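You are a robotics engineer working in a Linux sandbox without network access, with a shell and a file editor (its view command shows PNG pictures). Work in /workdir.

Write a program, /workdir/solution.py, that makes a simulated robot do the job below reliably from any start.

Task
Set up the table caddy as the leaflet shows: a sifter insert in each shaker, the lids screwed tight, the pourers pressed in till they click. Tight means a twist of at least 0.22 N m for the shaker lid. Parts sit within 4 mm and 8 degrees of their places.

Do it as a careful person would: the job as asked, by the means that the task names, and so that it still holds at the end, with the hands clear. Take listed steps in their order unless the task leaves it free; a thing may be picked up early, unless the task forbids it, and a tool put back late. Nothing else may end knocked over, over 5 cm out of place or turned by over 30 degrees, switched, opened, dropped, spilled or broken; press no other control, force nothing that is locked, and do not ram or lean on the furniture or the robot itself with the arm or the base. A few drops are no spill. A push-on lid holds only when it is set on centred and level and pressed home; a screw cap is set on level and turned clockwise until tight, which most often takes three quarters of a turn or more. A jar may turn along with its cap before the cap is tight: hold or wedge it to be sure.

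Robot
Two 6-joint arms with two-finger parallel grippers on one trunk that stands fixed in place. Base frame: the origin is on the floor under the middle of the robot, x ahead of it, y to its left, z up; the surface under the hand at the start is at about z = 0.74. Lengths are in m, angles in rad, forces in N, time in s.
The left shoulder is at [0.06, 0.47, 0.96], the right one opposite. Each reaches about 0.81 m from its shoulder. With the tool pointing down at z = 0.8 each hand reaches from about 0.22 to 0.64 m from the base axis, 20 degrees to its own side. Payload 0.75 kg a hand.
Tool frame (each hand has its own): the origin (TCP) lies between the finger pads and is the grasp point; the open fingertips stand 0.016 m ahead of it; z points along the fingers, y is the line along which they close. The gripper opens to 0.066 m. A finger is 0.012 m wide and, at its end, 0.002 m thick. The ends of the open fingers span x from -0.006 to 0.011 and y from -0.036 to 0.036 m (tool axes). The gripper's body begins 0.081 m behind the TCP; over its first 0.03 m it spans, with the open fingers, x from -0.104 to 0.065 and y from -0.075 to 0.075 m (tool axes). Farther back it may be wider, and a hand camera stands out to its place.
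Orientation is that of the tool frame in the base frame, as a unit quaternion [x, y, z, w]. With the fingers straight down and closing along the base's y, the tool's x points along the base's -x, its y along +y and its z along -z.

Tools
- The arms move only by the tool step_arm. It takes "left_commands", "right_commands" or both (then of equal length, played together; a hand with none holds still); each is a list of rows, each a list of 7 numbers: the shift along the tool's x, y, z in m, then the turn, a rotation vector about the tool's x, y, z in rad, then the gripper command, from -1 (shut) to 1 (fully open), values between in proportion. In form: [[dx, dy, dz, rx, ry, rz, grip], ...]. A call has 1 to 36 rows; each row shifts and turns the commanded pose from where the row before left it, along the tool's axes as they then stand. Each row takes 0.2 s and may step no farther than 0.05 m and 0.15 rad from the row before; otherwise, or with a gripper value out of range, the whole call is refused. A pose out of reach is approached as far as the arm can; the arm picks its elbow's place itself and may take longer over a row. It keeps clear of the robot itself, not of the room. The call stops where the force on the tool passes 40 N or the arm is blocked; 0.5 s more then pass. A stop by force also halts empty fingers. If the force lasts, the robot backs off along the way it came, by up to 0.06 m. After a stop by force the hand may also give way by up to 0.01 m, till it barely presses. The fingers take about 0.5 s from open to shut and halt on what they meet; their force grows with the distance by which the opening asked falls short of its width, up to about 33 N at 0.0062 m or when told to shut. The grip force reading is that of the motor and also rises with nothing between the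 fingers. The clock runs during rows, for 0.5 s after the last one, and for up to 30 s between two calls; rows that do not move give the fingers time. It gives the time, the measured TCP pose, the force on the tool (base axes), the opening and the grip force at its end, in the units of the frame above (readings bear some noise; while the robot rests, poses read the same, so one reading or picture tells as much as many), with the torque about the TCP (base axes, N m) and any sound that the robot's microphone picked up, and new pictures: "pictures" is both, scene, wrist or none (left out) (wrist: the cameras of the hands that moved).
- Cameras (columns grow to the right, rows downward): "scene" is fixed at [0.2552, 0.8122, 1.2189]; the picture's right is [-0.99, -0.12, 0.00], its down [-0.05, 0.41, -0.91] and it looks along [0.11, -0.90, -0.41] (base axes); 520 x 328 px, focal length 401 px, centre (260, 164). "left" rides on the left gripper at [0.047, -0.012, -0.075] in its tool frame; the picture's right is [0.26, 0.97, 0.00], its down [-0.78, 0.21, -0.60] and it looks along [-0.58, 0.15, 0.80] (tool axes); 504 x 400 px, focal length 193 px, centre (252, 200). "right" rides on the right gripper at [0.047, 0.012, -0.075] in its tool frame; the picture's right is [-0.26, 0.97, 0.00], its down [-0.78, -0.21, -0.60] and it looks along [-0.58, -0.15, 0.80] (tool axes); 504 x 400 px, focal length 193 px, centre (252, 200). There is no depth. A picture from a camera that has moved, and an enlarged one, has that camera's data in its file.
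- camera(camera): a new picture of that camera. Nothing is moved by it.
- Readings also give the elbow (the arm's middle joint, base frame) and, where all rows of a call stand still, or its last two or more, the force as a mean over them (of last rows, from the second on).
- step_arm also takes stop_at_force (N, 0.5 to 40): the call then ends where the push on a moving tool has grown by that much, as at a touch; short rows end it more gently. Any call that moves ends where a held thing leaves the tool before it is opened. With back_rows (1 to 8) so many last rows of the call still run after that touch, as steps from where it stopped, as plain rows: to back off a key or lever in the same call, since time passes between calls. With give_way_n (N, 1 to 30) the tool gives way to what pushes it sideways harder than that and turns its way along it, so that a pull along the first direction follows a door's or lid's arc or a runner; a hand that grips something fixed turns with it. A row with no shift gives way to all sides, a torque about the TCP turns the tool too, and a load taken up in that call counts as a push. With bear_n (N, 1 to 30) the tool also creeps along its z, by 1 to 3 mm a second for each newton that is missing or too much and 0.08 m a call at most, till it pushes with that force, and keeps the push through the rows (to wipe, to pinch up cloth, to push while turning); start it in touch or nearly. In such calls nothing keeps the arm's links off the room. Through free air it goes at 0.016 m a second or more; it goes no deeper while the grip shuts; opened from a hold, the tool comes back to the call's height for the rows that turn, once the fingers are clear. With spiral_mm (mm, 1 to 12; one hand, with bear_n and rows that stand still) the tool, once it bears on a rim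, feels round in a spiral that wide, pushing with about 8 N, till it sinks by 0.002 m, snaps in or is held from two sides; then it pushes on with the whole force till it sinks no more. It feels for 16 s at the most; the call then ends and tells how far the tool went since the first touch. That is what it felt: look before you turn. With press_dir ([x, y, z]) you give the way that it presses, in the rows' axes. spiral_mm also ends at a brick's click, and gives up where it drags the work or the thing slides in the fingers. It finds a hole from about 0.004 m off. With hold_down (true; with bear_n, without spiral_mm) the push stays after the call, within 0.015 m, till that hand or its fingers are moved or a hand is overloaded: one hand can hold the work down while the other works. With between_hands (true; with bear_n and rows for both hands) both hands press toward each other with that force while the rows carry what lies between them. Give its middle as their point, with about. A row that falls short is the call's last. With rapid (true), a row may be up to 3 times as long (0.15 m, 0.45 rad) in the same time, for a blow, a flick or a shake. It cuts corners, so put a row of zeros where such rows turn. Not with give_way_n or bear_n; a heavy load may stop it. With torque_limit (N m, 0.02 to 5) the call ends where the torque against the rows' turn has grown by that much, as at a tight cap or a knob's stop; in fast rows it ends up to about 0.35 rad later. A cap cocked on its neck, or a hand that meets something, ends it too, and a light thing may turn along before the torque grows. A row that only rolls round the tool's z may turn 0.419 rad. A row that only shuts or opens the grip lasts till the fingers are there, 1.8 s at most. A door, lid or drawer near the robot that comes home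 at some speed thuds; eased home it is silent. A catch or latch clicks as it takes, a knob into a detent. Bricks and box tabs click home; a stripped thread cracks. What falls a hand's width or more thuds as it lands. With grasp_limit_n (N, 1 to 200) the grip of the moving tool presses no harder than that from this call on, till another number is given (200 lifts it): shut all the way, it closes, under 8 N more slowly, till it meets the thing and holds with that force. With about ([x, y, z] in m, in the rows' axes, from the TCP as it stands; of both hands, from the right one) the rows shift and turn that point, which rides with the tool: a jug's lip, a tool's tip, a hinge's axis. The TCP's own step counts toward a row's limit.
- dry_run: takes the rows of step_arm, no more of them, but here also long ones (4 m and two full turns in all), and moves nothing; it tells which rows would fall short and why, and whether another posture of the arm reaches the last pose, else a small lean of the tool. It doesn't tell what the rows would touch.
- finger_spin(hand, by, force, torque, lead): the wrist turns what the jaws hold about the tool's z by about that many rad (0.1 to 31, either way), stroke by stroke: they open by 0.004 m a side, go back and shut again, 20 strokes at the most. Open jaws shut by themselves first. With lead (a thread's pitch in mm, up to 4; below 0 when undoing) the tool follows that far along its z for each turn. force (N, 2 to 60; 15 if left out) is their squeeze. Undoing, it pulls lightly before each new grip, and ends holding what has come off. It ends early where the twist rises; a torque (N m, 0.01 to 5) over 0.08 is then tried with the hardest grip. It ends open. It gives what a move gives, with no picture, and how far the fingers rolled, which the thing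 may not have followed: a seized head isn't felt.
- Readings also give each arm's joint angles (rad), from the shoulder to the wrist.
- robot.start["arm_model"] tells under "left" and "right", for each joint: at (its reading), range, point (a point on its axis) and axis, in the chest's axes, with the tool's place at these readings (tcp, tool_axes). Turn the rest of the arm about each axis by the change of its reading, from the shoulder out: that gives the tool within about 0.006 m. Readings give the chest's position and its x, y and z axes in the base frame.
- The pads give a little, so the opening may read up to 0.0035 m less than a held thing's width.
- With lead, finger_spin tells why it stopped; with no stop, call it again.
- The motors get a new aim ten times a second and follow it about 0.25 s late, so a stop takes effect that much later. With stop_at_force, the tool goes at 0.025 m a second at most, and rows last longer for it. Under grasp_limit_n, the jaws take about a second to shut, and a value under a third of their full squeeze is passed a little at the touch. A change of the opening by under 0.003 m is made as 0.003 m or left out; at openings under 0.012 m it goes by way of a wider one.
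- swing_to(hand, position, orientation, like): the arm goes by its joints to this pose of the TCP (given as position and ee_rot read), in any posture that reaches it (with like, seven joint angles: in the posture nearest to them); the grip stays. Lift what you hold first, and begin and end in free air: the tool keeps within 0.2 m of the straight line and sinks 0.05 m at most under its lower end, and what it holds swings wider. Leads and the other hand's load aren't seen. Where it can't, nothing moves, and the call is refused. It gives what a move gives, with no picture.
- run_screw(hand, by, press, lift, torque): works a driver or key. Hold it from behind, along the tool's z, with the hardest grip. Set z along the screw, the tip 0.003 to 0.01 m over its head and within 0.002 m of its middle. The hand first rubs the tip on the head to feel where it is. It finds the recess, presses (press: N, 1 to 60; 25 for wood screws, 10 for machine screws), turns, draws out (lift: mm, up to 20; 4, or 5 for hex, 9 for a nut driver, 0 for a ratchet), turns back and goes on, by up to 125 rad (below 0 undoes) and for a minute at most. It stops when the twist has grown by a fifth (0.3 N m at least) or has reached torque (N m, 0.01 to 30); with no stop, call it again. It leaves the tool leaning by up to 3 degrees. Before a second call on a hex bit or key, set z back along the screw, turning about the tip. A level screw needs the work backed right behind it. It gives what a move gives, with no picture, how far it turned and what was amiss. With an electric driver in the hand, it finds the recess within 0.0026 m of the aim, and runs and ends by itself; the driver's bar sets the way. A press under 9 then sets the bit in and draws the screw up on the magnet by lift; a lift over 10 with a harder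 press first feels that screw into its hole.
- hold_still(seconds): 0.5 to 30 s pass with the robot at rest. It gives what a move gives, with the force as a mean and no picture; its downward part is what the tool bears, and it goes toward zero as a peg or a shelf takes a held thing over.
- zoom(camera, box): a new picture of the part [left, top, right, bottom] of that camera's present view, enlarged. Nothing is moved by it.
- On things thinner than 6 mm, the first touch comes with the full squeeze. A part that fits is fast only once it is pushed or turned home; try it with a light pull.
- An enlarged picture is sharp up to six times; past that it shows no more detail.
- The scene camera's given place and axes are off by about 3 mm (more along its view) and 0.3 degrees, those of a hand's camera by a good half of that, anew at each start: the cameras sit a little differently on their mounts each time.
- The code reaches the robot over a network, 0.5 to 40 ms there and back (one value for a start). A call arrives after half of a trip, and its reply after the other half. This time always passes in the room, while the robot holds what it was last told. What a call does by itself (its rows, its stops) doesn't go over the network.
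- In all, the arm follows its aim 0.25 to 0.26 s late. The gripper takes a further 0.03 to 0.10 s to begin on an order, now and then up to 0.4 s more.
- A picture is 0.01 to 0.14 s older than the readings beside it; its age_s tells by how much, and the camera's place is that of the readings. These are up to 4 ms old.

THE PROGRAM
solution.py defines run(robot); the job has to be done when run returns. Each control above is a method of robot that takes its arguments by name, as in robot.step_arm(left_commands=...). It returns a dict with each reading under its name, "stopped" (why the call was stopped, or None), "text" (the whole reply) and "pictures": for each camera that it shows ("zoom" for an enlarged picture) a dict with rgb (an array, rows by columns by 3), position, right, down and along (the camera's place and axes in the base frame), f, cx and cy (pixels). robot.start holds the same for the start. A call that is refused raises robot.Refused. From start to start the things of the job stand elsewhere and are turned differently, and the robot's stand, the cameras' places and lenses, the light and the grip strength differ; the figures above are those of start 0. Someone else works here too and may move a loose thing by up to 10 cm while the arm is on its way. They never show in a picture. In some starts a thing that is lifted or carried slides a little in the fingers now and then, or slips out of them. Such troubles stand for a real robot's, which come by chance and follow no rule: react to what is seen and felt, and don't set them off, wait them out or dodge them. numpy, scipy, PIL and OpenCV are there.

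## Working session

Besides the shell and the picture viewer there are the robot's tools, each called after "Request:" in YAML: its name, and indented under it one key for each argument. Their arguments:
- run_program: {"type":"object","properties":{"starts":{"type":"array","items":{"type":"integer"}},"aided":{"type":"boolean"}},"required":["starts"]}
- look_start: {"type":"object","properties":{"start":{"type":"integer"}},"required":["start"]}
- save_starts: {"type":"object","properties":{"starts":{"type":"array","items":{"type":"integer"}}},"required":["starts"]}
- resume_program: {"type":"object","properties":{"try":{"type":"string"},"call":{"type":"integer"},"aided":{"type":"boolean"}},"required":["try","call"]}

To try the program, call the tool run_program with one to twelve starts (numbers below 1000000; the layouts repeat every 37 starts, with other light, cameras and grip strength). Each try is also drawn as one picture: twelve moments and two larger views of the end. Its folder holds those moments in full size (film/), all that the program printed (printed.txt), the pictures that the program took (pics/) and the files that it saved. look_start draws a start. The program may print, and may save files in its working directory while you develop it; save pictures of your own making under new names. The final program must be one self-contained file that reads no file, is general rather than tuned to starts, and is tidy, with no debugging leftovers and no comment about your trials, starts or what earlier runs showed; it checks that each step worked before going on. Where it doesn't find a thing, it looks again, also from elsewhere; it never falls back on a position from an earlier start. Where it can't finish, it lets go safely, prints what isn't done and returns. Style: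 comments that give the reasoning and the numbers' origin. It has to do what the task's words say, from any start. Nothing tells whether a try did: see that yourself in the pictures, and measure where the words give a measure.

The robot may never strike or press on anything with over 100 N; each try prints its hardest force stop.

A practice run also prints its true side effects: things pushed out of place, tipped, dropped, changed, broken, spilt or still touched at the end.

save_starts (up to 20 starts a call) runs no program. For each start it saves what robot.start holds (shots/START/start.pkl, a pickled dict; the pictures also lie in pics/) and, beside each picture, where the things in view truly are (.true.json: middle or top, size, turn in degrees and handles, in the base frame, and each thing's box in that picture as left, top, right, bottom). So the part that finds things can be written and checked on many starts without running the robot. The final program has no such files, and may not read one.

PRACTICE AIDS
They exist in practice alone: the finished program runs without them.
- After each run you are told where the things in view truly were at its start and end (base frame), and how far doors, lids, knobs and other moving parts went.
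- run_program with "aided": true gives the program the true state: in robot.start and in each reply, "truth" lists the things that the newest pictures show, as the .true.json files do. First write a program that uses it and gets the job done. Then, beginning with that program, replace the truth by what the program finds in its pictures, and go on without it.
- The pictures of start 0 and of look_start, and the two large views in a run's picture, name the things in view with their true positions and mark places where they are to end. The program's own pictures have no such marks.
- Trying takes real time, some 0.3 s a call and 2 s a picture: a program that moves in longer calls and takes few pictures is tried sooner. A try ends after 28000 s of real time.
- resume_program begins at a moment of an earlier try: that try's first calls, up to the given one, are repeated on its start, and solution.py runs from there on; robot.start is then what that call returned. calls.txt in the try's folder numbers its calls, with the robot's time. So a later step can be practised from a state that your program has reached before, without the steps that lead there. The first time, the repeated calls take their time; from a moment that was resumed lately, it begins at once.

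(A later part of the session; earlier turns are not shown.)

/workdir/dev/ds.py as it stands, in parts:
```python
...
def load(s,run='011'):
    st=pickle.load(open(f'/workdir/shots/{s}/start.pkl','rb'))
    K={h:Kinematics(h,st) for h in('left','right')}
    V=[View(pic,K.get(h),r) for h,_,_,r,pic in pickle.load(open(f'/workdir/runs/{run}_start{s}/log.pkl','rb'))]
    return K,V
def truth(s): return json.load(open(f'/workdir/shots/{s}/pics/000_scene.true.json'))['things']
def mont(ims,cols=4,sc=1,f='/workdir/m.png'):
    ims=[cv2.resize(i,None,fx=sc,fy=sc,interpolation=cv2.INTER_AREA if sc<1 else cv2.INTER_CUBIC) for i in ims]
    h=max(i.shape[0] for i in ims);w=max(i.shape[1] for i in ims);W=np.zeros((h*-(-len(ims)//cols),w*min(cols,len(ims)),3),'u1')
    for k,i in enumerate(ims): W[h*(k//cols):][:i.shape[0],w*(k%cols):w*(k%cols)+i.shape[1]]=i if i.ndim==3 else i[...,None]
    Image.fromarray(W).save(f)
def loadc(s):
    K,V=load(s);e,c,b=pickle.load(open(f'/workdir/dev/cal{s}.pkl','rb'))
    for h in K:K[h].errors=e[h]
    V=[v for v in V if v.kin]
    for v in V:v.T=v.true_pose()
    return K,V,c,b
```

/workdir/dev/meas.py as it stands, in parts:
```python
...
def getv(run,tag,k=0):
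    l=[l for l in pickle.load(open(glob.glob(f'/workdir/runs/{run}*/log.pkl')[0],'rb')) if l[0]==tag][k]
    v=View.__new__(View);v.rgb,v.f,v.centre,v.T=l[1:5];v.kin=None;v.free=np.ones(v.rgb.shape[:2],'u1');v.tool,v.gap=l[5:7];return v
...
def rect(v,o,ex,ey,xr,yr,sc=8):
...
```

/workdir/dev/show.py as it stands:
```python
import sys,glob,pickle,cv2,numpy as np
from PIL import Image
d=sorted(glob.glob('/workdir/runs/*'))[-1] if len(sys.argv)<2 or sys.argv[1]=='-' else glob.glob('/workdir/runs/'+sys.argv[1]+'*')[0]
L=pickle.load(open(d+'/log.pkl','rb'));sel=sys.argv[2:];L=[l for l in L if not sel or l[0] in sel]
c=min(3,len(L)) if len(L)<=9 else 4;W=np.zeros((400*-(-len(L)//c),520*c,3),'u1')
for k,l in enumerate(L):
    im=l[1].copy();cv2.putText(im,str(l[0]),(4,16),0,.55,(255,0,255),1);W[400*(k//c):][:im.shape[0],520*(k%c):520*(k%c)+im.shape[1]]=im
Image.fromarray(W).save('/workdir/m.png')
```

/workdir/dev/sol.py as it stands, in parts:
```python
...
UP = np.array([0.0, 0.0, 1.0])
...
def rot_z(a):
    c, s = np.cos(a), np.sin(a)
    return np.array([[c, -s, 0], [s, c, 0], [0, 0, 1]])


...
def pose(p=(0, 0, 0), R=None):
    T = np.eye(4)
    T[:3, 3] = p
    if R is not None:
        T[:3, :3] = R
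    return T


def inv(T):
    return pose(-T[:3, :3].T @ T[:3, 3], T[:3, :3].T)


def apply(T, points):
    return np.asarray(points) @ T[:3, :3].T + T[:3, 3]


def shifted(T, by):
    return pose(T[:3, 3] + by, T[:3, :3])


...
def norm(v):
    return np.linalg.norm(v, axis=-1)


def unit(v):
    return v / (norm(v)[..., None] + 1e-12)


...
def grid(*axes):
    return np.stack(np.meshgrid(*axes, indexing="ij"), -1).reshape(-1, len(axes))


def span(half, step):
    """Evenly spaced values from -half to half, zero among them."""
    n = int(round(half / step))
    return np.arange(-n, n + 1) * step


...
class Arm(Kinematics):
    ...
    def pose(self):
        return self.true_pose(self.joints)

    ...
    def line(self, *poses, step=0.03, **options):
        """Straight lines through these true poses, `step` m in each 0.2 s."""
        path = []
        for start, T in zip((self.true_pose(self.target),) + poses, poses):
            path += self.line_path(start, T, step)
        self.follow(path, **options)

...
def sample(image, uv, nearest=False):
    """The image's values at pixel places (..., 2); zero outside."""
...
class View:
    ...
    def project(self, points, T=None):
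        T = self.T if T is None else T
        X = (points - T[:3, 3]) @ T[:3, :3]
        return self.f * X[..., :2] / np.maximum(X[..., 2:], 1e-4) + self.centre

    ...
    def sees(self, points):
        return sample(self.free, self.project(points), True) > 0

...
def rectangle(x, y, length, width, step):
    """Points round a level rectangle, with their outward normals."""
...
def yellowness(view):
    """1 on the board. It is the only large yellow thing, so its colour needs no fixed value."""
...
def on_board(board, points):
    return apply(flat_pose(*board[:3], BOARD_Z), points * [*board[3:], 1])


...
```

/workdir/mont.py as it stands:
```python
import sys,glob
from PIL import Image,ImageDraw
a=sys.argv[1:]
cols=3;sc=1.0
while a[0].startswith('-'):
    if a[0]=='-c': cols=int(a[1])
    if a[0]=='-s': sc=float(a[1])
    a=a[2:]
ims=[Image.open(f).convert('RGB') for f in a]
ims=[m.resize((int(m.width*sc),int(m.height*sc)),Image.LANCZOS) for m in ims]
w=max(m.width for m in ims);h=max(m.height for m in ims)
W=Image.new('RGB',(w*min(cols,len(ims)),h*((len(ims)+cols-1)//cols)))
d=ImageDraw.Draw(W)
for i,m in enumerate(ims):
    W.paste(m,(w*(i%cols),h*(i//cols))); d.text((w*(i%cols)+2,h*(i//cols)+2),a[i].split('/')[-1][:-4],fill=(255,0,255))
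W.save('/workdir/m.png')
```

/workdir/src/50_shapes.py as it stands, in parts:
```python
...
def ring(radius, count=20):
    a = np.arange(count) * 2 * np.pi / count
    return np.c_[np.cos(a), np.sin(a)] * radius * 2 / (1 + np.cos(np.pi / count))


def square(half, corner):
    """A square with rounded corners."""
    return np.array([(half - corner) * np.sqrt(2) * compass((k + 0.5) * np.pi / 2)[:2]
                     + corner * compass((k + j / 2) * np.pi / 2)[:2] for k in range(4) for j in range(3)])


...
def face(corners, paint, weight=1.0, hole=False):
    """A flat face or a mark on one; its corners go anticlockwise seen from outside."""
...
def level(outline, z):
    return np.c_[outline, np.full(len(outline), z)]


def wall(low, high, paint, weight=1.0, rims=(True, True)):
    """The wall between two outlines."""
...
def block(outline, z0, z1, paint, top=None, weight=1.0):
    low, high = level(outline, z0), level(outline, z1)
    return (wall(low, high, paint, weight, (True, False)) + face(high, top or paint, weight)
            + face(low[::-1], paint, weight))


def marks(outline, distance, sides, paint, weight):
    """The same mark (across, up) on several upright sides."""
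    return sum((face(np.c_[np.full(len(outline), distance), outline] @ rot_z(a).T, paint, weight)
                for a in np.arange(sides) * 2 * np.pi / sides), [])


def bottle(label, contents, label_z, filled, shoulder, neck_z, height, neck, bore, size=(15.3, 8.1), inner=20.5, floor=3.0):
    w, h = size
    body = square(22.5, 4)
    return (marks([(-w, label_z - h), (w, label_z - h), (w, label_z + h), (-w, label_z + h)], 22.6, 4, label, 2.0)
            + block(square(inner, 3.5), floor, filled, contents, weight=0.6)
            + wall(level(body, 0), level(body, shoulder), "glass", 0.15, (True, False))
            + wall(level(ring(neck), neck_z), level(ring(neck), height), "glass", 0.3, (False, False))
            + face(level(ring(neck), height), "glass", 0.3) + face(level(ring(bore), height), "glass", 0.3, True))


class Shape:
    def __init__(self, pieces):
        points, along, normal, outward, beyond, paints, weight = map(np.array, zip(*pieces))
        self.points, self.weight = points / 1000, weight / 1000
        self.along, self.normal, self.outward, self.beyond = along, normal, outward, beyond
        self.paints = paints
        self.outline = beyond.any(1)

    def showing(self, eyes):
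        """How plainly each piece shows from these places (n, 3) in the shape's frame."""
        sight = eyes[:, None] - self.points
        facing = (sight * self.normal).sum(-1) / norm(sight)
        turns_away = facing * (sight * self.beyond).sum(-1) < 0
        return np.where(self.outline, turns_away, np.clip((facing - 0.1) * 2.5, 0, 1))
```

Request:
resume_program:
  try: "013_start5"
  call: 71
  aided: true

```text
start 5: the program ran to its end; ended at 144 s after 53 calls; force stops 0; side effects: none; picture: runs/033_start5/film.png
truly, at the start (base frame, m): wooden caddy block middle [0.475, -0.12, 0.768], turned -90.0 degrees; chilli flakes shaker middle [0.545, 0.207, 0.793], turned -90.0 degrees; sifter insert middle [0.397, 0.196, 0.76], turned -77.0 degrees; oregano shaker middle [0.533, 0.068, 0.793], turned 95.0 degrees; sifter insert middle [0.465, 0.071, 0.76], turned -90.0 degrees; hard cheese shaker middle [0.545, 0.275, 0.793], turned -90.0 degrees; sifter insert middle [0.363, 0.272, 0.76], turned 127.0 degrees; salt shaker middle [0.57, 0.141, 0.793], turned 177.0 degrees; sifter insert middle [0.465, 0.139, 0.76], turned -90.0 degrees; olive oil cruet middle [0.298, -0.383, 0.815], turned -46.0 degrees; chilli oil cruet middle [0.589, -0.546, 0.815], turned 162.0 degrees; vinegar cruet middle [0.288, -0.504, 0.815], turned 82.0 degrees; toothpick pot middle [0.321, -0.304, 0.785], turned -113.0 degrees; table card middle [0.453, -0.45, 0.808], turned -90.0 degrees; shaker lid middle [0.32, 0.023, 0.764], turned -127.0 degrees; shaker lid middle [0.277, -0.063, 0.761], turned 166.0 degrees
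truly, at the end (base frame, m): wooden caddy block middle [0.475, -0.12, 0.768], turned -90.0 degrees; chilli flakes shaker middle [0.545, 0.207, 0.793], turned -90.0 degrees; sifter insert middle [0.397, 0.196, 0.76], turned -77.0 degrees; oregano shaker middle [0.533, 0.068, 0.793], turned 95.0 degrees; sifter insert middle [0.465, 0.071, 0.76], turned -90.0 degrees; hard cheese shaker middle [0.545, 0.275, 0.793], turned -90.0 degrees; sifter insert middle [0.363, 0.272, 0.76], turned 126.0 degrees; salt shaker middle [0.57, 0.141, 0.793], turned 177.0 degrees; sifter insert middle [0.465, 0.139, 0.76], turned -90.0 degrees; chilli oil cruet middle [0.589, -0.546, 0.815], turned 161.0 degrees; vinegar cruet middle [0.288, -0.504, 0.815], turned 82.0 degrees; toothpick pot middle [0.494, -0.225, 0.793], turned -114.0 degrees; table card middle [0.539, -0.225, 0.812], turned -90.0 degrees; shaker lid middle [0.32, 0.023, 0.764], turned -127.0 degrees; shaker lid middle [0.277, -0.063, 0.761], turned 166.0 degrees; shaker lid middle [0.286, 0.246, 0.764], turned 72.0 degrees
at [ 0.3163 -0.3054  0.8043] err [1.7 2.6 2.8] [ 0.3 -0.2  0.6] F [2.2, 0.6, 6.7] T [-0.34, 0.3, -0.03] g 0.0658 0.0
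grip [ 0.3159 -0.3064  0.8029]  F [2.3, 0.6, 8.9] T [-0.23, 0.35, -0.04] g 0.0286 24.3
0.0286
[-0.9  0.2 -0.7] [ 0.4 -0.9 -0. ] [-0.1 -1.6 -6.3] [  0.2  -1.2 -19.2] 5.3
in [ 0.4897 -0.2286  0.8117]  F [-0.8, -0.9, 5.3] T [-0.2, 0.31, 0.0] g 0.0286 24.2
(array([ 0.494, -0.225,  0.793]), -114.0, 0) (array([ 0.475, -0.12 ,  0.768]), -90.0, 0)
at [ 0.4504 -0.4563  0.8449] err [ 0.7 -0.5  0.5] [ 0.1 -0.2 -0.1] F [1.1, -0.7, 4.3] T [0.01, 0.27, 0.13] g 0.0305 0.1
grip [ 0.4504 -0.4564  0.8441]  F [3.7, -0.6, 4.9] T [0.07, 0.24, 0.13] g 0.0011 24.1
(array([ 0.539, -0.224,  0.84 ]), -90.0, 0) 0.0011
touch [-0.4  3.5  6. ] 9.7
-0.0015 [0.5 4.1 5.9] 6.1
0 [-0.3  3.5  0.7] 1.3
0.0015 [-0.4  3.5 -0.7] 0.4
0.003 [ 0.8  3.8 -0.7] 1.1
end [-1.3  0.9 -2.4] -4.0
up [-1.6 -0.8 -8.1] -0.3
down [ -0.2  -0.4 -19.3] 4.9
(array([ 0.539, -0.225,  0.812]), -90.0, 0) (array([ 0.475, -0.12 ,  0.768]), -90.0, 0)
```

```bash
cd /workdir; python3 dev/show.py
```

```text
(no output)
```

View /workdir/m.png

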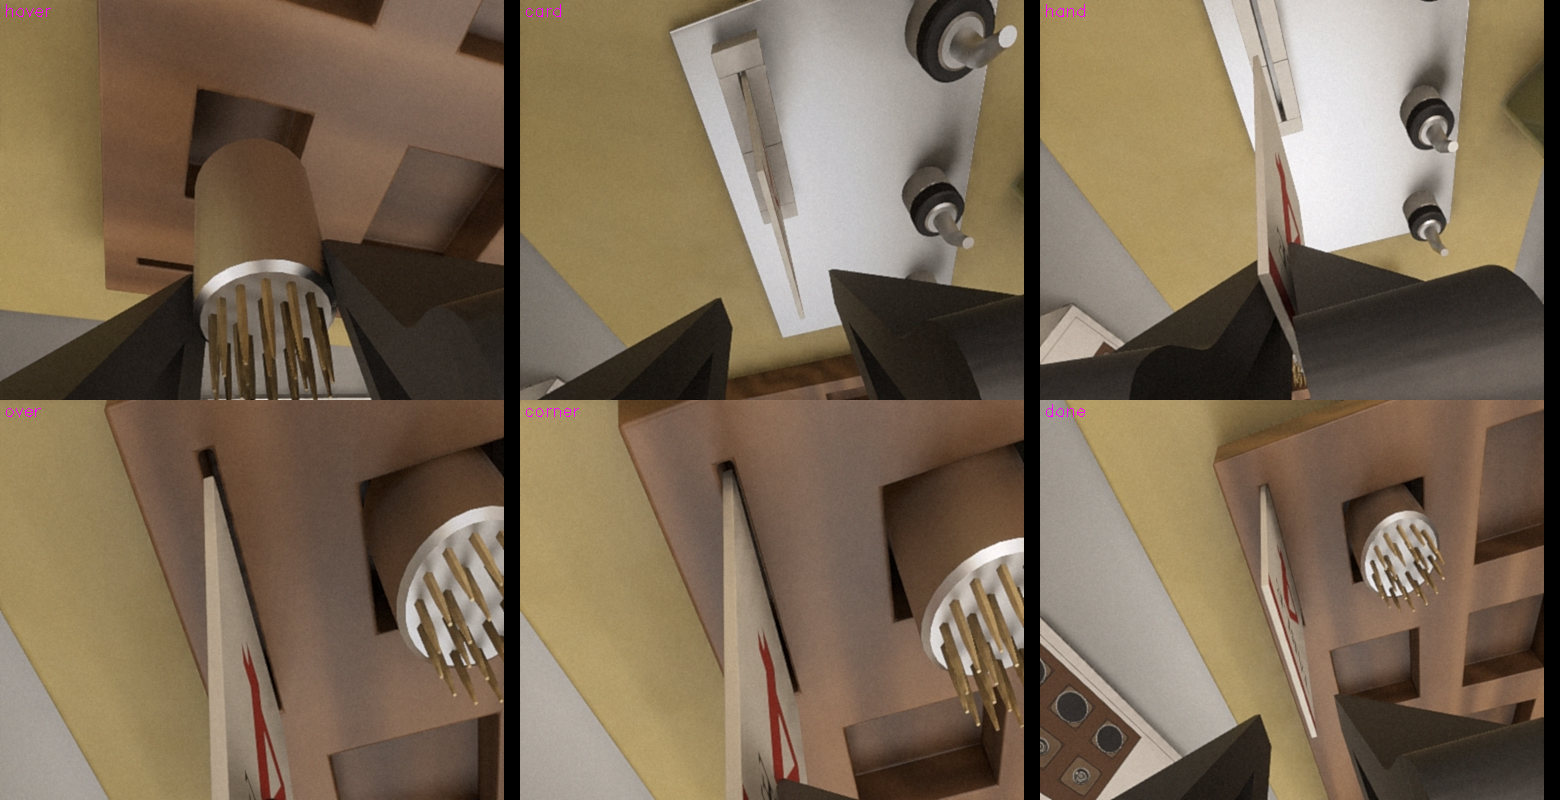

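```bash
cd /workdir
python3 - <<'F'
import json,glob,numpy as np
for s in range(37):
    T={}
    for f in glob.glob(f'shots/{s}/pics/*.true.json'):
        for t in json.load(open(f))['things']: T[(t['name'],tuple(t['centre']))]=t
    T=list(T.values());c=[t for t in T if 'caddy' in t['name']][0];k=[t for t in T if 'card' in t['name']][0]
    sh=lambda n:''.join(w[:3] for w in n.split()[-2:])
    print(s,len(T),'C',c['centre'][:2],int(c['yaw']),c['tilt'],'K',k['centre'][:2],'|',*[f"{sh(t['name'])}{t['centre']}t{t['tilt']}".replace(' ','').replace('0.','.') for t in T if t['tilt']>8 or t['foot_top_z'][0]<.75])
F
```

```text
0 16 C [0.475, -0.07] -90 0 K [0.453, -0.4] | oilcru[.56,-.596,.762]t90 toopot[.508,-.273,.787]t31 shalid[.276,-.026,.76]t31
1 16 C [0.349, -0.021] -96 0 K [0.453, -0.35] | shalid[.309,.431,.759]t27
2 16 C [0.45, 0.028] -5 0 K [0.453, -0.35] | salsha[.653,.261,.762]t90
3 16 C [0.558, -0.014] -89 0 K [0.541, -0.344] | sifins[.691,.261,.754]t50 oilcru[.47,-.55,.768]t90 vincru[.799,-.312,.762]t90
4 16 C [0.475, -0.02] -90 0 K [0.453, -0.35] | sifins[.275,.289,.754]t44 oilcru[.697,-.235,.762]t90
5 16 C [0.475, -0.12] -90 0 K [0.453, -0.45] | shalid[.277,-.063,.761]t33
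6 16 C [0.497, -0.025] 92 0 K [0.453, -0.35] | chesha[.671,.304,.768]t90
7 16 C [0.5, -0.013] 2 0 K [0.553, -0.35] | salsha[.755,.261,.762]t90 oilcru[.695,-.546,.768]t90
8 16 C [0.482, -0.083] 13 0 K [0.503, -0.35] | salsha[.725,.394,.762]t90 oilcru[.444,-.543,.768]t90 toopot[.626,-.513,.755]t90
9 16 C [0.475, -0.07] -90 0 K [0.453, -0.4] | sifins[.614,.186,.754]t45 salsha[.667,.247,.762]t90 oilcru[.693,-.369,.762]t90
10 16 C [0.525, -0.07] -90 0 K [0.503, -0.4] |
11 16 C [0.42, -0.072] -160 0 K [0.453, -0.4] | sifins[.277,.32,.754]t49 toopot[.459,-.56,.755]t90
12 16 C [0.51, -0.094] -5 0 K [0.553, -0.35] | shalid[.377,.183,.761]t34
13 16 C [0.525, -0.044] -90 0 K [0.503, -0.35] | shalid[.327,.026,.761]t33
14 16 C [0.475, -0.12] -90 0 K [0.453, -0.45] | sifins[.613,.235,.754]t48 oilcru[.593,-.669,.762]t90
15 16 C [0.475, -0.02] -90 0 K [0.453, -0.35] | oilcru[.697,-.329,.762]t90 shalid[.616,.285,.759]t28
16 16 C [0.49, -0.035] 100 0 K [0.453, -0.35] | sifins[.274,.155,.753]t39 oilcru[.714,-.27,.762]t90
17 16 C [0.472, -0.033] 92 0 K [0.453, -0.35] | sifins[.614,.372,.754]t46 shalid[.277,.053,.761]t33
18 16 C [0.475, -0.12] -90 0 K [0.453, -0.45] | sifins[.276,.157,.754]t47
19 16 C [0.475, -0.02] -90 0 K [0.453, -0.35] | shalid[.277,-.045,.761]t34
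20 16 C [0.44, -0.051] 0 1 K [0.503, -0.35] | vincru[.662,-.564,.762]t90 toopot[.444,-.513,.755]t90
21 16 C [0.475, -0.02] -90 0 K [0.453, -0.35] | chesha[.677,.319,.762]t90
22 16 C [0.458, -0.046] 89 0 K [0.453, -0.35] | sifins[.616,.279,.753]t40 oilcru[.584,-.56,.762]t90
23 16 C [0.525, -0.02] -90 0 K [0.503, -0.35] | sifins[.327,.286,.755]t54
24 16 C [0.525, -0.02] -90 0 K [0.503, -0.35] | oilcru[.444,-.568,.762]t90 vincru[.754,-.373,.762]t90
25 16 C [0.446, -0.025] 178 0 K [0.453, -0.35] | chesha[.665,.374,.768]t90 vincru[.531,-.561,.762]t90 shalid[.274,.175,.759]t28
26 16 C [0.475, -0.02] -90 0 K [0.453, -0.35] | chesha[.662,.273,.762]t90 sifins[.277,.146,.754]t49
27 16 C [0.525, -0.07] -90 0 K [0.503, -0.4] | oilcru[.485,-.598,.768]t90 toopot[.699,-.395,.755]t90 shalid[.323,.214,.759]t27
28 16 C [0.525, -0.12] -90 0 K [0.503, -0.45] | oilcru[.756,-.356,.762]t90 vincru[.556,-.659,.762]t90 toopot[.701,-.503,.755]t90Traceback (most recent call last):
  File "<stdin>", line 6, in <module>
IndexError: list index out of range
```

```bash
cd /workdir; python3 - <<'F'
import json,glob,numpy as np
for s in range(37):
    T={}
    for f in glob.glob(f'shots/{s}/pics/*.true.json'):
        for t in json.load(open(f))['things']: T[(t['name'],tuple(t['centre']))]=t
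    T=list(T.values());c=[t for t in T if 'caddy' in t['name']][0];k=([t for t in T if 'card' in t['name']]+[{'centre':[]}])[0]
    sh=lambda n:''.join(w[:3] for w in n.split()[-2:])
    if s>28: print(s,len(T),'C',c['centre'][:2],int(c['yaw']),c['tilt'],'K',k['centre'][:2],'|',*[f"{sh(t['name'])}{t['centre']}t{t['tilt']}".replace(' ','').replace('0.','.') for t in T if t['tilt']>8 or t['foot_top_z'][0]<.75])
    else: print(s,*[f"{sh(t['name'])}y{int(t['yaw'])}" for t in T if t['tilt']>80],end='; ')
F
python3 mont.py -c 3 runs/011_start8/pics/*right.png | head -0; ls runs/011_start8/pics | head -50 | tr '\n' ' '
```

```text
0 oilcruy-91; 1; 2 salshay0; 3 oilcruy-179 vincruy2; 4 oilcruy-76; 5; 6 cheshay93; 7 salshay-177 oilcruy179; 8 salshay3 oilcruy-180 toopoty0; 9 salshay72 oilcruy-6; 10; 11 toopoty11; 12; 13; 14 oilcruy129; 15 oilcruy84; 16 oilcruy101; 17; 18; 19; 20 vincruy-178 toopoty1; 21 cheshay-106; 22 oilcruy67; 23; 24 oilcruy66 vincruy-95; 25 cheshay-87 vincruy-166; 26 cheshay11; 27 oilcruy179 toopoty87; 28 oilcruy-46 vincruy144 toopoty-94; 29 16 C [0.44, -0.029] -160 0 K [] | vincru[.699,-.338,.762]t90
30 16 C [0.475, -0.07] -90 0 K [0.453, -0.4] | shalid[.273,.265,.759]t27
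31 16 C [0.475, -0.12] -90 0 K [0.453, -0.45] | chesha[.684,.136,.762]t90 oilcru[.702,-.505,.762]t90
32 16 C [0.475, -0.02] -90 0 K [0.453, -0.35] |
33 16 C [0.575, -0.02] -90 0 K [0.553, -0.35] | shalid[.374,-.129,.759]t27
34 16 C [0.475, -0.02] -90 0 K [0.453, -0.35] | chesha[.664,.303,.762]t90 oilcru[.701,-.433,.762]t90
35 16 C [0.475, -0.02] -90 0 K [0.453, -0.35] | vincru[.704,-.316,.762]t90 toopot[.529,-.24,.769]t90
36 16 C [0.475, -0.02] -90 0 K [0.453, -0.35] | sifins[.614,.325,.754]t44 sifins[.614,.395,.754]t45 oilcru[.371,-.56,.762]t90 oilcru[.706,-.5,.762]t90
000_left.json 000_left.png 000_right.json 000_right.png 000_scene.json 000_scene.png 004_right.json 004_right.png 006_right.json 006_right.png 008_right.json 008_right.png 011_right.json 011_right.png 013_right.json 013_right.png 015_right.json 015_right.png 017_right.json 017_right.png 020_right.json 020_right.png 022_right.json 022_right.png 024_right.json 024_right.png 027_right.json 027_right.png 031_left.json 031_left.png 033_left.json 033_left.png 035_left.json 035_left.png 038_left.json 038_left.png 040_left.json 040_left.png 042_left.json 042_left.png 044_left.json 044_left.png 047_left.json 047_left.png 049_left.json 049_left.png 051_left.json 051_left.png 054_left.json 054_left.png 
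```

```bash
cd /workdir; python3 mont.py -c 3 runs/011_start4/pics/{033,040,044}_left.png runs/011_start4/pics/{006,013,015}_right.png
```

```text
(no output)
```

View /workdir/m.png

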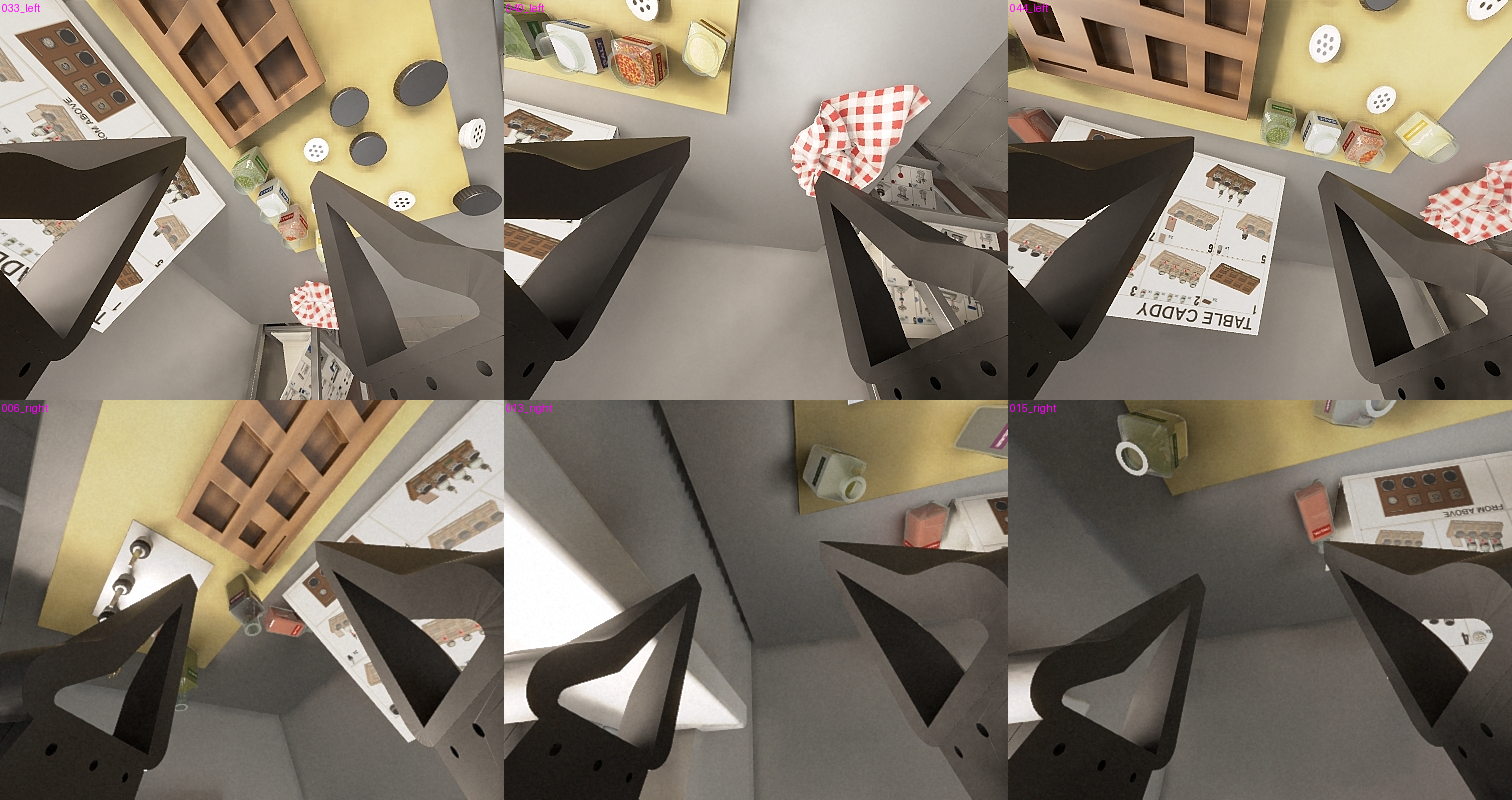

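```bash
cd /workdir; cat dev/fitshape.py dev/meas.py dev/tcal.py; ls dev/*.pkl
```

```text
from meas import *
def draw(v,sh,T,sc=1):
    im=cv2.resize((255*(v.rgb/np.percentile(v.rgb,99)).clip(0,1)**.8).astype('u1'),None,fx=sc,fy=sc,interpolation=cv2.INTER_CUBIC)
    w=sh.showing(apply(inv(T),v.eye)[None])[0]>0
    for p,t in zip(sh.points[w],sh.along[w]):
        a,b=(v.project(apply(T,[p-t*.001,p+t*.001]))+.5)*sc-.5
        cv2.line(im,tuple((a*16).astype(int)),tuple((b*16).astype(int)),(255,0,255),1,cv2.LINE_AA,4)
    return im
def fitshape(make,p0,sig,VT,reaches=(4,3,2,1.2,.8,.6),sp=(.004,.004,.004,.01,.01,.05)):
    p0=np.array(p0,float);n=len(p0);x=np.zeros(n+6*len(VT));sigma=np.r_[sig,np.tile(sp,len(VT))]
    for reach in reaches:
        sh=Shape(make(*(p0+x[:n])));E=[]
        for i,(v,T0) in enumerate(VT):
            T=nudged(T0,x[n+6*i:][:6]);w=sh.showing(apply(inv(T),v.eye)[None])[0]>.3;idx=np.nonzero(w&v.sees(apply(T,sh.points)))[0]
            if reach>2.5: idx=idx[sh.paints[idx]!='glass']
            R=T[:3,:3].T;uv,nn,s=v.snap(apply(T,sh.points[idx]),sh.outward[idx]@R,sh.along[idx]@R,reach*1e-3/v.pixel_size(T[:3,3]));ok=s>.03
            E.append((idx[ok],uv[ok],nn[ok],v.pixel_size(T[:3,3])*1e3))
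        # linearise the shape
        base=sh.points;D=[]
        for j in range(n):
            q=p0+x[:n];q[j]+=.003;P=Shape(make(*q)).points;D.append((P-base)/.003 if P.shape==base.shape else 0*base)
        D=np.array(D);x0=x[:n].copy()
        def res(x):
            P=base+np.tensordot(x[:n]-x0,D,1)
            return np.concatenate([((v.project(apply(nudged(T0,x[n+6*i:][:6]),P[e[0]]))-e[1])*e[2]).sum(1)*e[3] for i,((v,T0),e) in enumerate(zip(VT,E))])
        x,r,C=robust_fit(res,sigma,reach/4,x)
    print(np.round(p0+x[:n],2),'+-',np.round(np.sqrt(np.diag(C))[:n],2),'med %.2f'%np.median(abs(r)));print(np.round(x[n:].reshape(-1,6)*1e3,1))
    sh=Shape(make(*(p0+x[:n])));return [draw(v,sh,nudged(T0,x[n+6*i:][:6])) for i,(v,T0) in enumerate(VT)]
from ds import *
def getv(run,tag,k=0):
    l=[l for l in pickle.load(open(glob.glob(f'/workdir/runs/{run}*/log.pkl')[0],'rb')) if l[0]==tag][k]
    v=View.__new__(View);v.rgb,v.f,v.centre,v.T=l[1:5];v.kin=None;v.free=np.ones(v.rgb.shape[:2],'u1');v.tool,v.gap=l[5:7];return v
import glob
def rect(v,o,ex,ey,xr,yr,sc=8):
    xs=np.arange(xr[0],xr[1],1/sc);ys=np.arange(yr[1],yr[0],-1/sc)
    P=o+(xs[None,:,None]*ex+ys[:,None,None]*ey)*1e-3
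    im=sample(v.rgb,v.project(P)).astype(float);im=(255*(im/np.percentile(im,99)).clip(0,1)**.8).astype('u1').copy()
    for x in range(xr[0],xr[1]):
        for y in range(yr[0]+1,yr[1]+1):
            if x%5==0 and y%5==0: cv2.circle(im,((x-xr[0])*sc,(yr[1]-y)*sc),1,(255,0,255) if x%10==0 and y%10==0 else (0,255,255),-1)
    for x in range(xr[0],xr[1]):
        if x%10==0: cv2.putText(im,str(x),((x-xr[0])*sc-8,12),0,.4,(255,255,255))
    for y in range(yr[0],yr[1]):
        if y%10==0: cv2.putText(im,str(y),(0,(yr[1]-y)*sc+4),0,.4,(255,255,255))
    return im
from ds import *
import time
for s in STARTS:
    K,V=load(s);t=time.time()
    r=calibrate(V,list(K.values()))
    if r is None: print(s,'FAIL');continue
    c,b,m=r;T=truth(s);tr=T[0];cd=[x for x in T if x['name']=='table card'][0]
    print(s,'%.1fs med %.2f'%(time.time()-t,m),(c[:2,3]-tr['centre'][:2])*1e3,'%.1f'%np.degrees(wrap(heading(c[:,0])-np.radians(tr['yaw']))),b-[*cd['centre'][:2],0,0,0],*[k.errors[6:11]*1e3 for k in K.values()])
    pickle.dump(({h:k.errors for h,k in K.items()},c,b),open(f'cal{s}.pkl','wb'))
dev/cal1.pkl
dev/cal11.pkl
dev/cal2.pkl
dev/cal27.pkl
dev/cal28.pkl
dev/cal31.pkl
dev/cal35.pkl
dev/cal4.pkl
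dev/cal6.pkl
dev/cal7.pkl
dev/cal8.pkl
dev/cal9.pkl
dev/data0.pkl
dev/state5.pkl
dev/state5b.pkl
dev/state5c.pkl
dev/state5d.pkl
dev/state5e.pkl
dev/state5f.pkl
dev/state5g.pkl
dev/state5h.pkl
dev/tmp.pkl
dev/tmp2.pkl
dev/tmp3.pkl
dev/tmp4.pkl
dev/tmp5.pkl
dev/tmp6.pkl
```

```bash
cd /workdir/dev; cat > t2.py <<'F'
from fitshape import *
ims=[]
# side views by rectifying onto the plane through the part's axis that faces the camera
def side(run,tag,foot,xr,yr,sc=5):
    v=getv(run,tag);n=unit((v.eye-foot)*[1,1,0]);return rect(v,foot,np.cross(UP,n),UP,xr,yr,sc)
c=pickle.load(open('state5.pkl','rb'))[1];off=np.r_[c[:2,3]-[.475,-.12],0]
for r in ('014','016','022'):
    print(r,[(l[0],np.round(l[4][:3,3],2).tolist()) for l in pickle.load(open(glob.glob(f'/workdir/runs/{r}*/log.pkl')[0],'rb'))])
F
sed -i 's/^S,c,b=.*//' t2.py; python3 - <<'F'
import sys;sys.path.insert(0,'/workdir/dev')
exec(open('/workdir/dev/t2.py').read())
F
```

```text
014 [('pre', [0.51, 0.14, 0.9]), ('at', [0.51, 0.14, 0.85]), ('up', [0.51, 0.14, 0.91]), ('low', [0.42, -0.01, 0.88]), ('lowR', [0.22, -0.27, 0.9]), ('gripper', [0.22, -0.27, 0.9]), ('low', [0.06, -0.33, 2.21]), ('in', [0.42, -0.01, 0.87])]
016 [('tray', [0.28, -0.41, 1.08]), ('cruet', [0.43, -0.5, 0.92]), ('cruetneck', [0.48, -0.52, 0.95]), ('pot', [0.27, -0.18, 0.87]), ('pourer', [0.39, -0.2, 0.88]), ('cardback', [0.56, -0.5, 0.93]), ('shaker', [0.41, 0.27, 0.87]), ('insert', [0.3, 0.38, 0.82]), ('pocket', [0.36, -0.02, 0.9])]
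022 [('insert', [0.41, 0.14, 0.92]), ('over', [0.37, -0.02, 0.94]), ('overR', [0.22, -0.27, 0.9]), ('in', [0.37, -0.02, 0.89]), ('inR', [0.22, -0.27, 0.9]), ('lid', [0.26, 0.09, 0.93]), ('lidR', [0.22, -0.27, 0.9]), ('on', [0.26, 0.07, 0.89]), ('onR', [0.22, -0.27, 0.9])]
```

```bash
cd /workdir/dev; cat > t2.py <<'F'
from fitshape import *
def side(run,tag,foot,xr,yr,sc=4):
    v=getv(run,tag);n=unit((v.eye-foot)*[1,1,0]);return rect(v,foot,np.cross(UP,n),UP,xr,yr,sc)
c=pickle.load(open('state5.pkl','rb'))[1];off=np.r_[c[:2,3]-[.475,-.12],0]
v=getv('031','hand');G,M=pickle.load(open('tmp5.pkl','rb'));P=v.tool@inv(G)
mont([side('016','cruet',off+[.589,-.546,.754],(-40,40),(-10,135)),side('016','shaker',off+[.545,.275,.754],(-40,40),(-10,100)),side('016','pourer',off+[.375,-.33,.758],(-25,25),(-5,75),7),side('016','pot',off+[.321,-.304,.754],(-28,28),(-10,75),6),rect(v,P[:3,3],np.array([0,1,0]),UP,(-20,20),(-10,70),7)],5)
F
python3 t2.py
```

```text
(no output)
```

View /workdir/m.png

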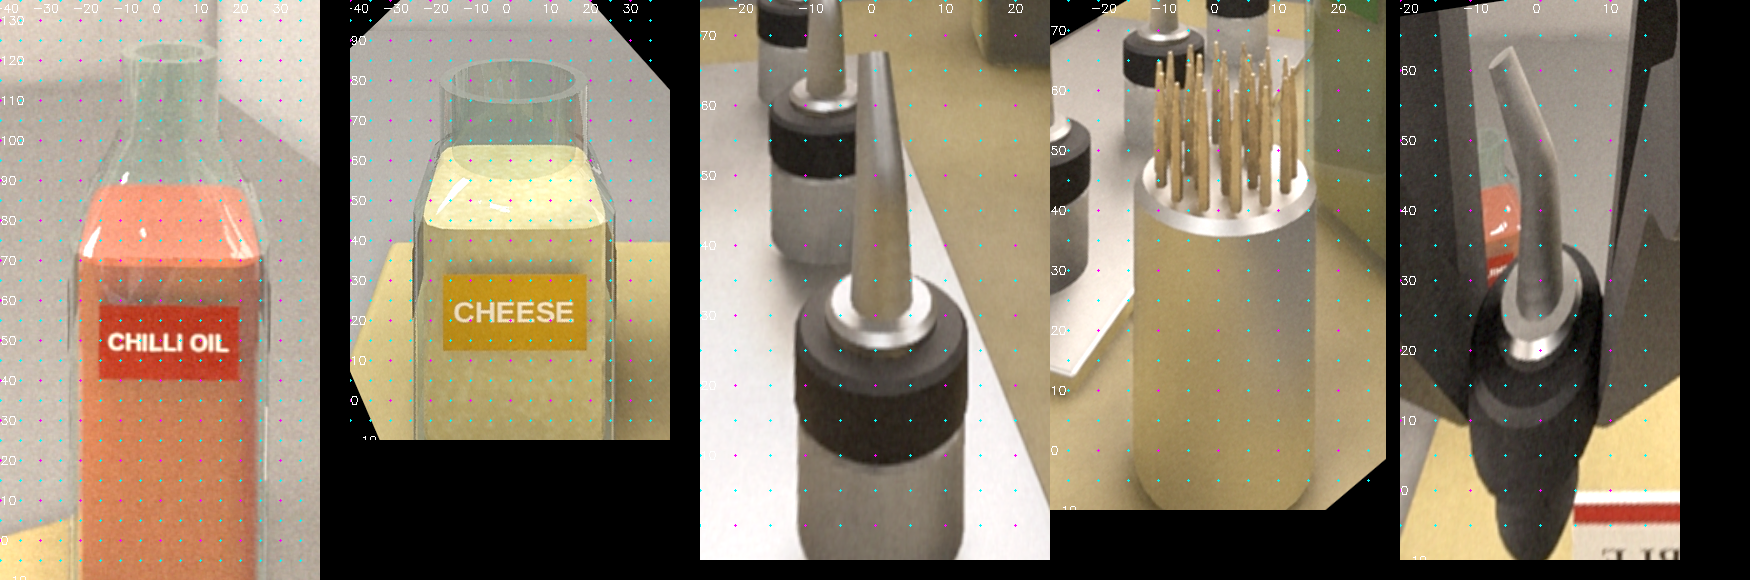

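```bash
cd /workdir; python3 - <<'F'
s=open('src/50_shapes.py').read()
i=s.index('def bottle(');j=s.index('class Shape:')
s=s[:i]+'''def tube(radius, z0, z1, paint, weight=1.0, rims=(False, False), count=20):
    return wall(level(ring(radius, count), z0), level(ring(radius, count), z1), paint, weight, rims)


def disc(radius, z, paint, weight=1.0, hole=False, at=(0, 0), count=20):
    return face(level(ring(radius, count) + at, z), paint, weight, hole)


def bottle_edges(label, contents, label_z, inner, filled, neck_z, height, neck, bore):
    w, h = 15.3, 8.1
    return (marks([(-w, label_z - h), (w, label_z - h), (w, label_z + h), (-w, label_z + h)], 22.6, 4, label, 2.0)
            + block(square(inner, 3.5), 3, filled, contents, weight=0.7)
            + tube(neck, neck_z, height, "glass", 0.3)
            + disc(neck, height, "glass", 0.3) + disc(bore, height, "glass", 0.3, True))


def shaker_edges(label, contents):
    return bottle_edges(label, contents, 34.2, 21.3, 51.5, 65, 78, 19, 16)


def cruet_edges(label, contents):
    return bottle_edges(label, contents, 63, 20.6, 79, 106, 122, 12.2, 8.7)


def insert_edges():
    holes = [(0, 0), *ring(8.3, 6) * 0.933]
    return (tube(18, 7.4, 12.5, "white", 0.5, (True, False)) + disc(17.7, 13, "white")
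            + tube(15, 0, 3, "white", 0.3, (True, False)) + face(level(ring(15), 0)[::-1], "white"))


def lid_edges():
    return (tube(23, 0, 19, "black", 1.0, (True, False)) + disc(22.7, 19.7, "lid top")
            + face(level(ring(23), 0)[::-1], "black"))


def pot_edges():
    return (tube(15, 0, 42.5, "mirror", 0.5, (True, False)) + disc(14.8, 43, "steel")
            + wall(level(ring(11), 48), level(ring(11), 61), "picks", 1.0, (False, False)))


def card_edges():
    sides = [(-28, 17), (28, 17), (28, 100), (-28, 100)]
    return (marks(sides, 1, 2, "paper", 1.0))


def pourer_edges():
    knee, tip = level(ring(3.2, 8), 48), level(ring(2.3, 8) + (0, 5), 66)
    return (tube(12.1, 18, 26.5, "black", 1.0, (True, False)) + disc(11.5, 27.5, "black")
            + disc(7.6, 30.3, "steel", count=12)
            + wall(level(ring(4.2, 8), 33), knee, "mirror", 0.5, (False, False))
            + wall(knee, tip, "mirror", 0.5, (False, False)) + face(tip, "mirror"))


'''+s[j:]
open('src/50_shapes.py','w').write(s)
F
cat > dev/t3.py <<'F'
from fitshape import *
SH={'chilli flakes shaker':shaker_edges('red','flakes'),'oregano shaker':shaker_edges('green','oregano'),'hard cheese shaker':shaker_edges('yellow','cheese'),'salt shaker':shaker_edges('blue','salt'),
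'olive oil cruet':cruet_edges('olive label','olive'),'chilli oil cruet':cruet_edges('red2','chilli oil'),'vinegar cruet':cruet_edges('purple','vinegar'),'sifter insert':insert_edges(),'shaker lid':lid_edges(),'toothpick pot':pot_edges()}
SH={k:Shape(v) for k,v in SH.items()}
def lc(v,uv): 
    c=np.log(sample(v.rgb,uv).astype('f4')+8);return np.stack([c[...,0]-c[...,1],c[...,1]-c[...,2],c.mean(-1)],-1)
def anyscore(sh,T,shifts,V):
    tot=0
    for v in V:
        w=sh.showing(apply(inv(T),v.eye)[None])[0]*sh.weight*(sh.paints!='glass');k=w>0
        P=apply(T,sh.points[k])[None]+shifts[:,None];O=sh.outward[k]@T[:3,:3].T*.002
        a,b=v.project(P-O),v.project(P+O);tot=tot+(np.minimum(norm(lc(v,a)-lc(v,b)),.5)*sample(v.free,a,True)*sample(v.free,b,True))@w[k]
    return tot
from collections import defaultdict
S=defaultdict(list);out={}
for s in STARTS:
    K,V,c,b=loadc(s);TR=truth(s);off=np.r_[c[:2,3]-TR[0]['centre'][:2],0];wb={}
    for h in K:
        bo=[];ta=[]
        for v in V:
            if v.kin is K[h]:
                p=on_board(b,grid(span(.45,.03),span(.45,.1),[0]));p=p[v.sees(p)];x=lc(v,v.project(p));bo.append(x[yellowness(v)[0][tuple(v.project(p).round().astype(int).clip(0,[503,399]).T[::-1])]])
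                p=on_board(b,rectangle(0,0,1.08,1.15,.03)[0])-UP*.014;p=p[v.sees(p)];ta.append(lc(v,v.project(p)))
        wb[h]=np.median(np.vstack(ta),0)*[1,1,0];print(s,h,'table',wb[h][:2],'board-table',np.median(np.vstack(bo),0)[:2]-wb[h][:2],end=' | ')
        S['board']+=list(np.vstack(bo)[::10]-wb[h]);S['table']+=list(np.vstack(ta)[::10]-wb[h])
    print()
    for t in TR:
        if t['name'] in SH and t['tilt']<3:
            sh=SH[t['name']];T=pose(np.r_[t['centre'][:2],t['foot_top_z'][0]]+off,rot_z(np.radians(t['yaw'])))
            VV=sorted([v for v in V if v.sees(apply(T,sh.points)).mean()>.7],key=lambda v:norm(v.eye-T[:3,3]))[:6]
            if not VV: print('unseen',t['name']);continue
            sf=grid(span(.01,.001),span(.01,.001),[0]);sc=anyscore(sh,T,sf,VV);T=shifted(T,sf[sc.argmax()])
            for v in VV:
                w=sh.showing(apply(inv(T),v.eye)[None])[0]>.5;P=apply(T,sh.points-sh.outward*.0025);w&=v.sees(P);x=lc(v,v.project(P[w]))-wb[v.kin.name]
                for p,y in zip(sh.paints[w],x): S[p].append(y)
pickle.dump(dict(S),open('paints.pkl','wb'))
ims=[]
for p,x in S.items():
    x=np.array(x);print(p,len(x),np.percentile(x,[20,50,80],axis=0).T.round(2).tolist())
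    im=np.full((240,240,3),255,'u1');cv2.line(im,(0,160),(240,160),(200,200,200));cv2.line(im,(100,0),(100,240),(200,200,200))
    for y in x[:3000]: cv2.circle(im,(int(100+y[0]*100),int(160-y[1]*100)),0,(int(np.clip((y[2]-3)*100,0,255)),0,0))
    cv2.putText(im,p,(2,14),0,.5,(0,0,255));ims.append(im)
mont(ims,7)
F
cd dev; python3 t3.py
```

```text
1 left table [0.075 0.049] board-table [0.086 0.326] | 1 right table [0.043 0.047] board-table [0.08  0.311] | 
2 left table [0.035 0.039] board-table [0.052 0.288] | 2 right table [0.022 0.052] board-table [0.063 0.311] | 
4 left table [0.043 0.06 ] board-table [0.041 0.276] | 4 right table [0.049 0.071] board-table [0.058 0.3  ] | 
6 left table [0.011 0.044] board-table [0.083 0.312] | 6 right table [0.019 0.059] board-table [0.082 0.309] | 
7 left table [0. 0.] board-table [0.077 0.307] | 7 right table [0.01  0.034] board-table [0.072 0.291] | 
8 left table [0.024 0.   ] board-table [0.08  0.314] | 8 right table [0. 0.] board-table [0.076 0.31 ] | 
9 left table [0.    0.009] board-table [0.078 0.296] | 9 right table [0.045 0.033] board-table [0.074 0.283] | 
11 left table [0.045 0.087] board-table [0.078 0.321] | 11 right table [0.07  0.128] board-table [0.074 0.318] | 
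27 left table [0.03  0.052] board-table [0.077 0.289] | 27 right table [0.075 0.086] board-table [0.077 0.3  ] | 
28 left table [-0.007  0.007] board-table [0.072 0.288] | 28 right table [0.083 0.069] board-table [0.062 0.279] | 
31 left table [-0.025  0.   ] board-table [0.082 0.31 ] | 31 right table [0.054 0.047] board-table [0.076 0.308] | 
35 left table [0.024 0.049] board-table [0.074 0.27 ] | 35 right table [0.    0.035] board-table [0.071 0.271] | 
board 1603 [[0.06, 0.08, 0.09], [0.27, 0.3, 0.33], [4.86, 5.03, 5.17]]
table 1280 [[-0.01, 0.0, 0.02], [-0.02, 0.0, 0.03], [4.58, 4.95, 5.18]]
red 722 [[0.4, 0.52, 0.71], [0.21, 0.3, 0.39], [4.17, 4.37, 4.61]]
flakes 2724 [[0.12, 0.19, 0.27], [0.14, 0.21, 0.3], [4.66, 4.85, 5.05]]
glass 15198 [[-0.04, -0.02, 0.03], [0.01, 0.06, 0.21], [4.74, 4.95, 5.14]]
white 8332 [[-0.02, -0.01, 0.02], [-0.04, -0.01, 0.06], [5.23, 5.4, 5.49]]
green 554 [[-0.23, -0.16, -0.07], [0.41, 0.48, 0.6], [4.05, 4.25, 4.44]]
oregano 2706 [[-0.07, -0.03, 0.03], [0.16, 0.24, 0.33], [4.59, 4.79, 4.99]]
cheese 2141 [[-0.0, 0.02, 0.06], [0.14, 0.2, 0.27], [4.83, 5.13, 5.29]]
yellow 500 [[0.11, 0.17, 0.21], [0.32, 0.52, 0.65], [4.49, 4.66, 4.9]]
salt 1796 [[-0.03, -0.02, 0.03], [-0.01, 0.02, 0.13], [4.95, 5.2, 5.35]]
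blue 370 [[-0.08, -0.03, 0.01], [-0.13, -0.04, 0.02], [4.27, 4.55, 4.86]]
olive 2460 [[-0.03, -0.02, 0.03], [0.12, 0.26, 0.37], [4.31, 4.57, 4.82]]
olive label 642 [[-0.16, -0.1, -0.04], [0.32, 0.47, 0.57], [3.73, 3.97, 4.26]]
red2 305 [[0.47, 0.66, 0.79], [0.14, 0.21, 0.33], [3.74, 3.96, 4.21]]
chilli oil 1395 [[0.13, 0.23, 0.4], [0.06, 0.14, 0.26], [4.32, 4.58, 4.82]]
vinegar 2355 [[-0.02, 0.01, 0.07], [0.01, 0.04, 0.19], [4.16, 4.45, 4.8]]
purple 532 [[0.15, 0.25, 0.33], [-0.12, -0.06, 0.03], [3.79, 4.02, 4.24]]
mirror 500 [[0.01, 0.06, 0.1], [0.01, 0.14, 0.33], [4.35, 4.63, 4.89]]
steel 703 [[-0.0, 0.02, 0.06], [-0.01, 0.02, 0.1], [4.61, 4.87, 5.16]]
picks 71 [[0.0, 0.03, 0.1], [-0.01, 0.04, 0.17], [4.6, 4.88, 5.07]]
black 953 [[0.03, 0.08, 0.11], [0.06, 0.25, 0.34], [4.19, 4.47, 4.71]]
lid top 2524 [[-0.01, 0.01, 0.04], [-0.03, 0.0, 0.1], [4.39, 4.56, 4.75]]
```

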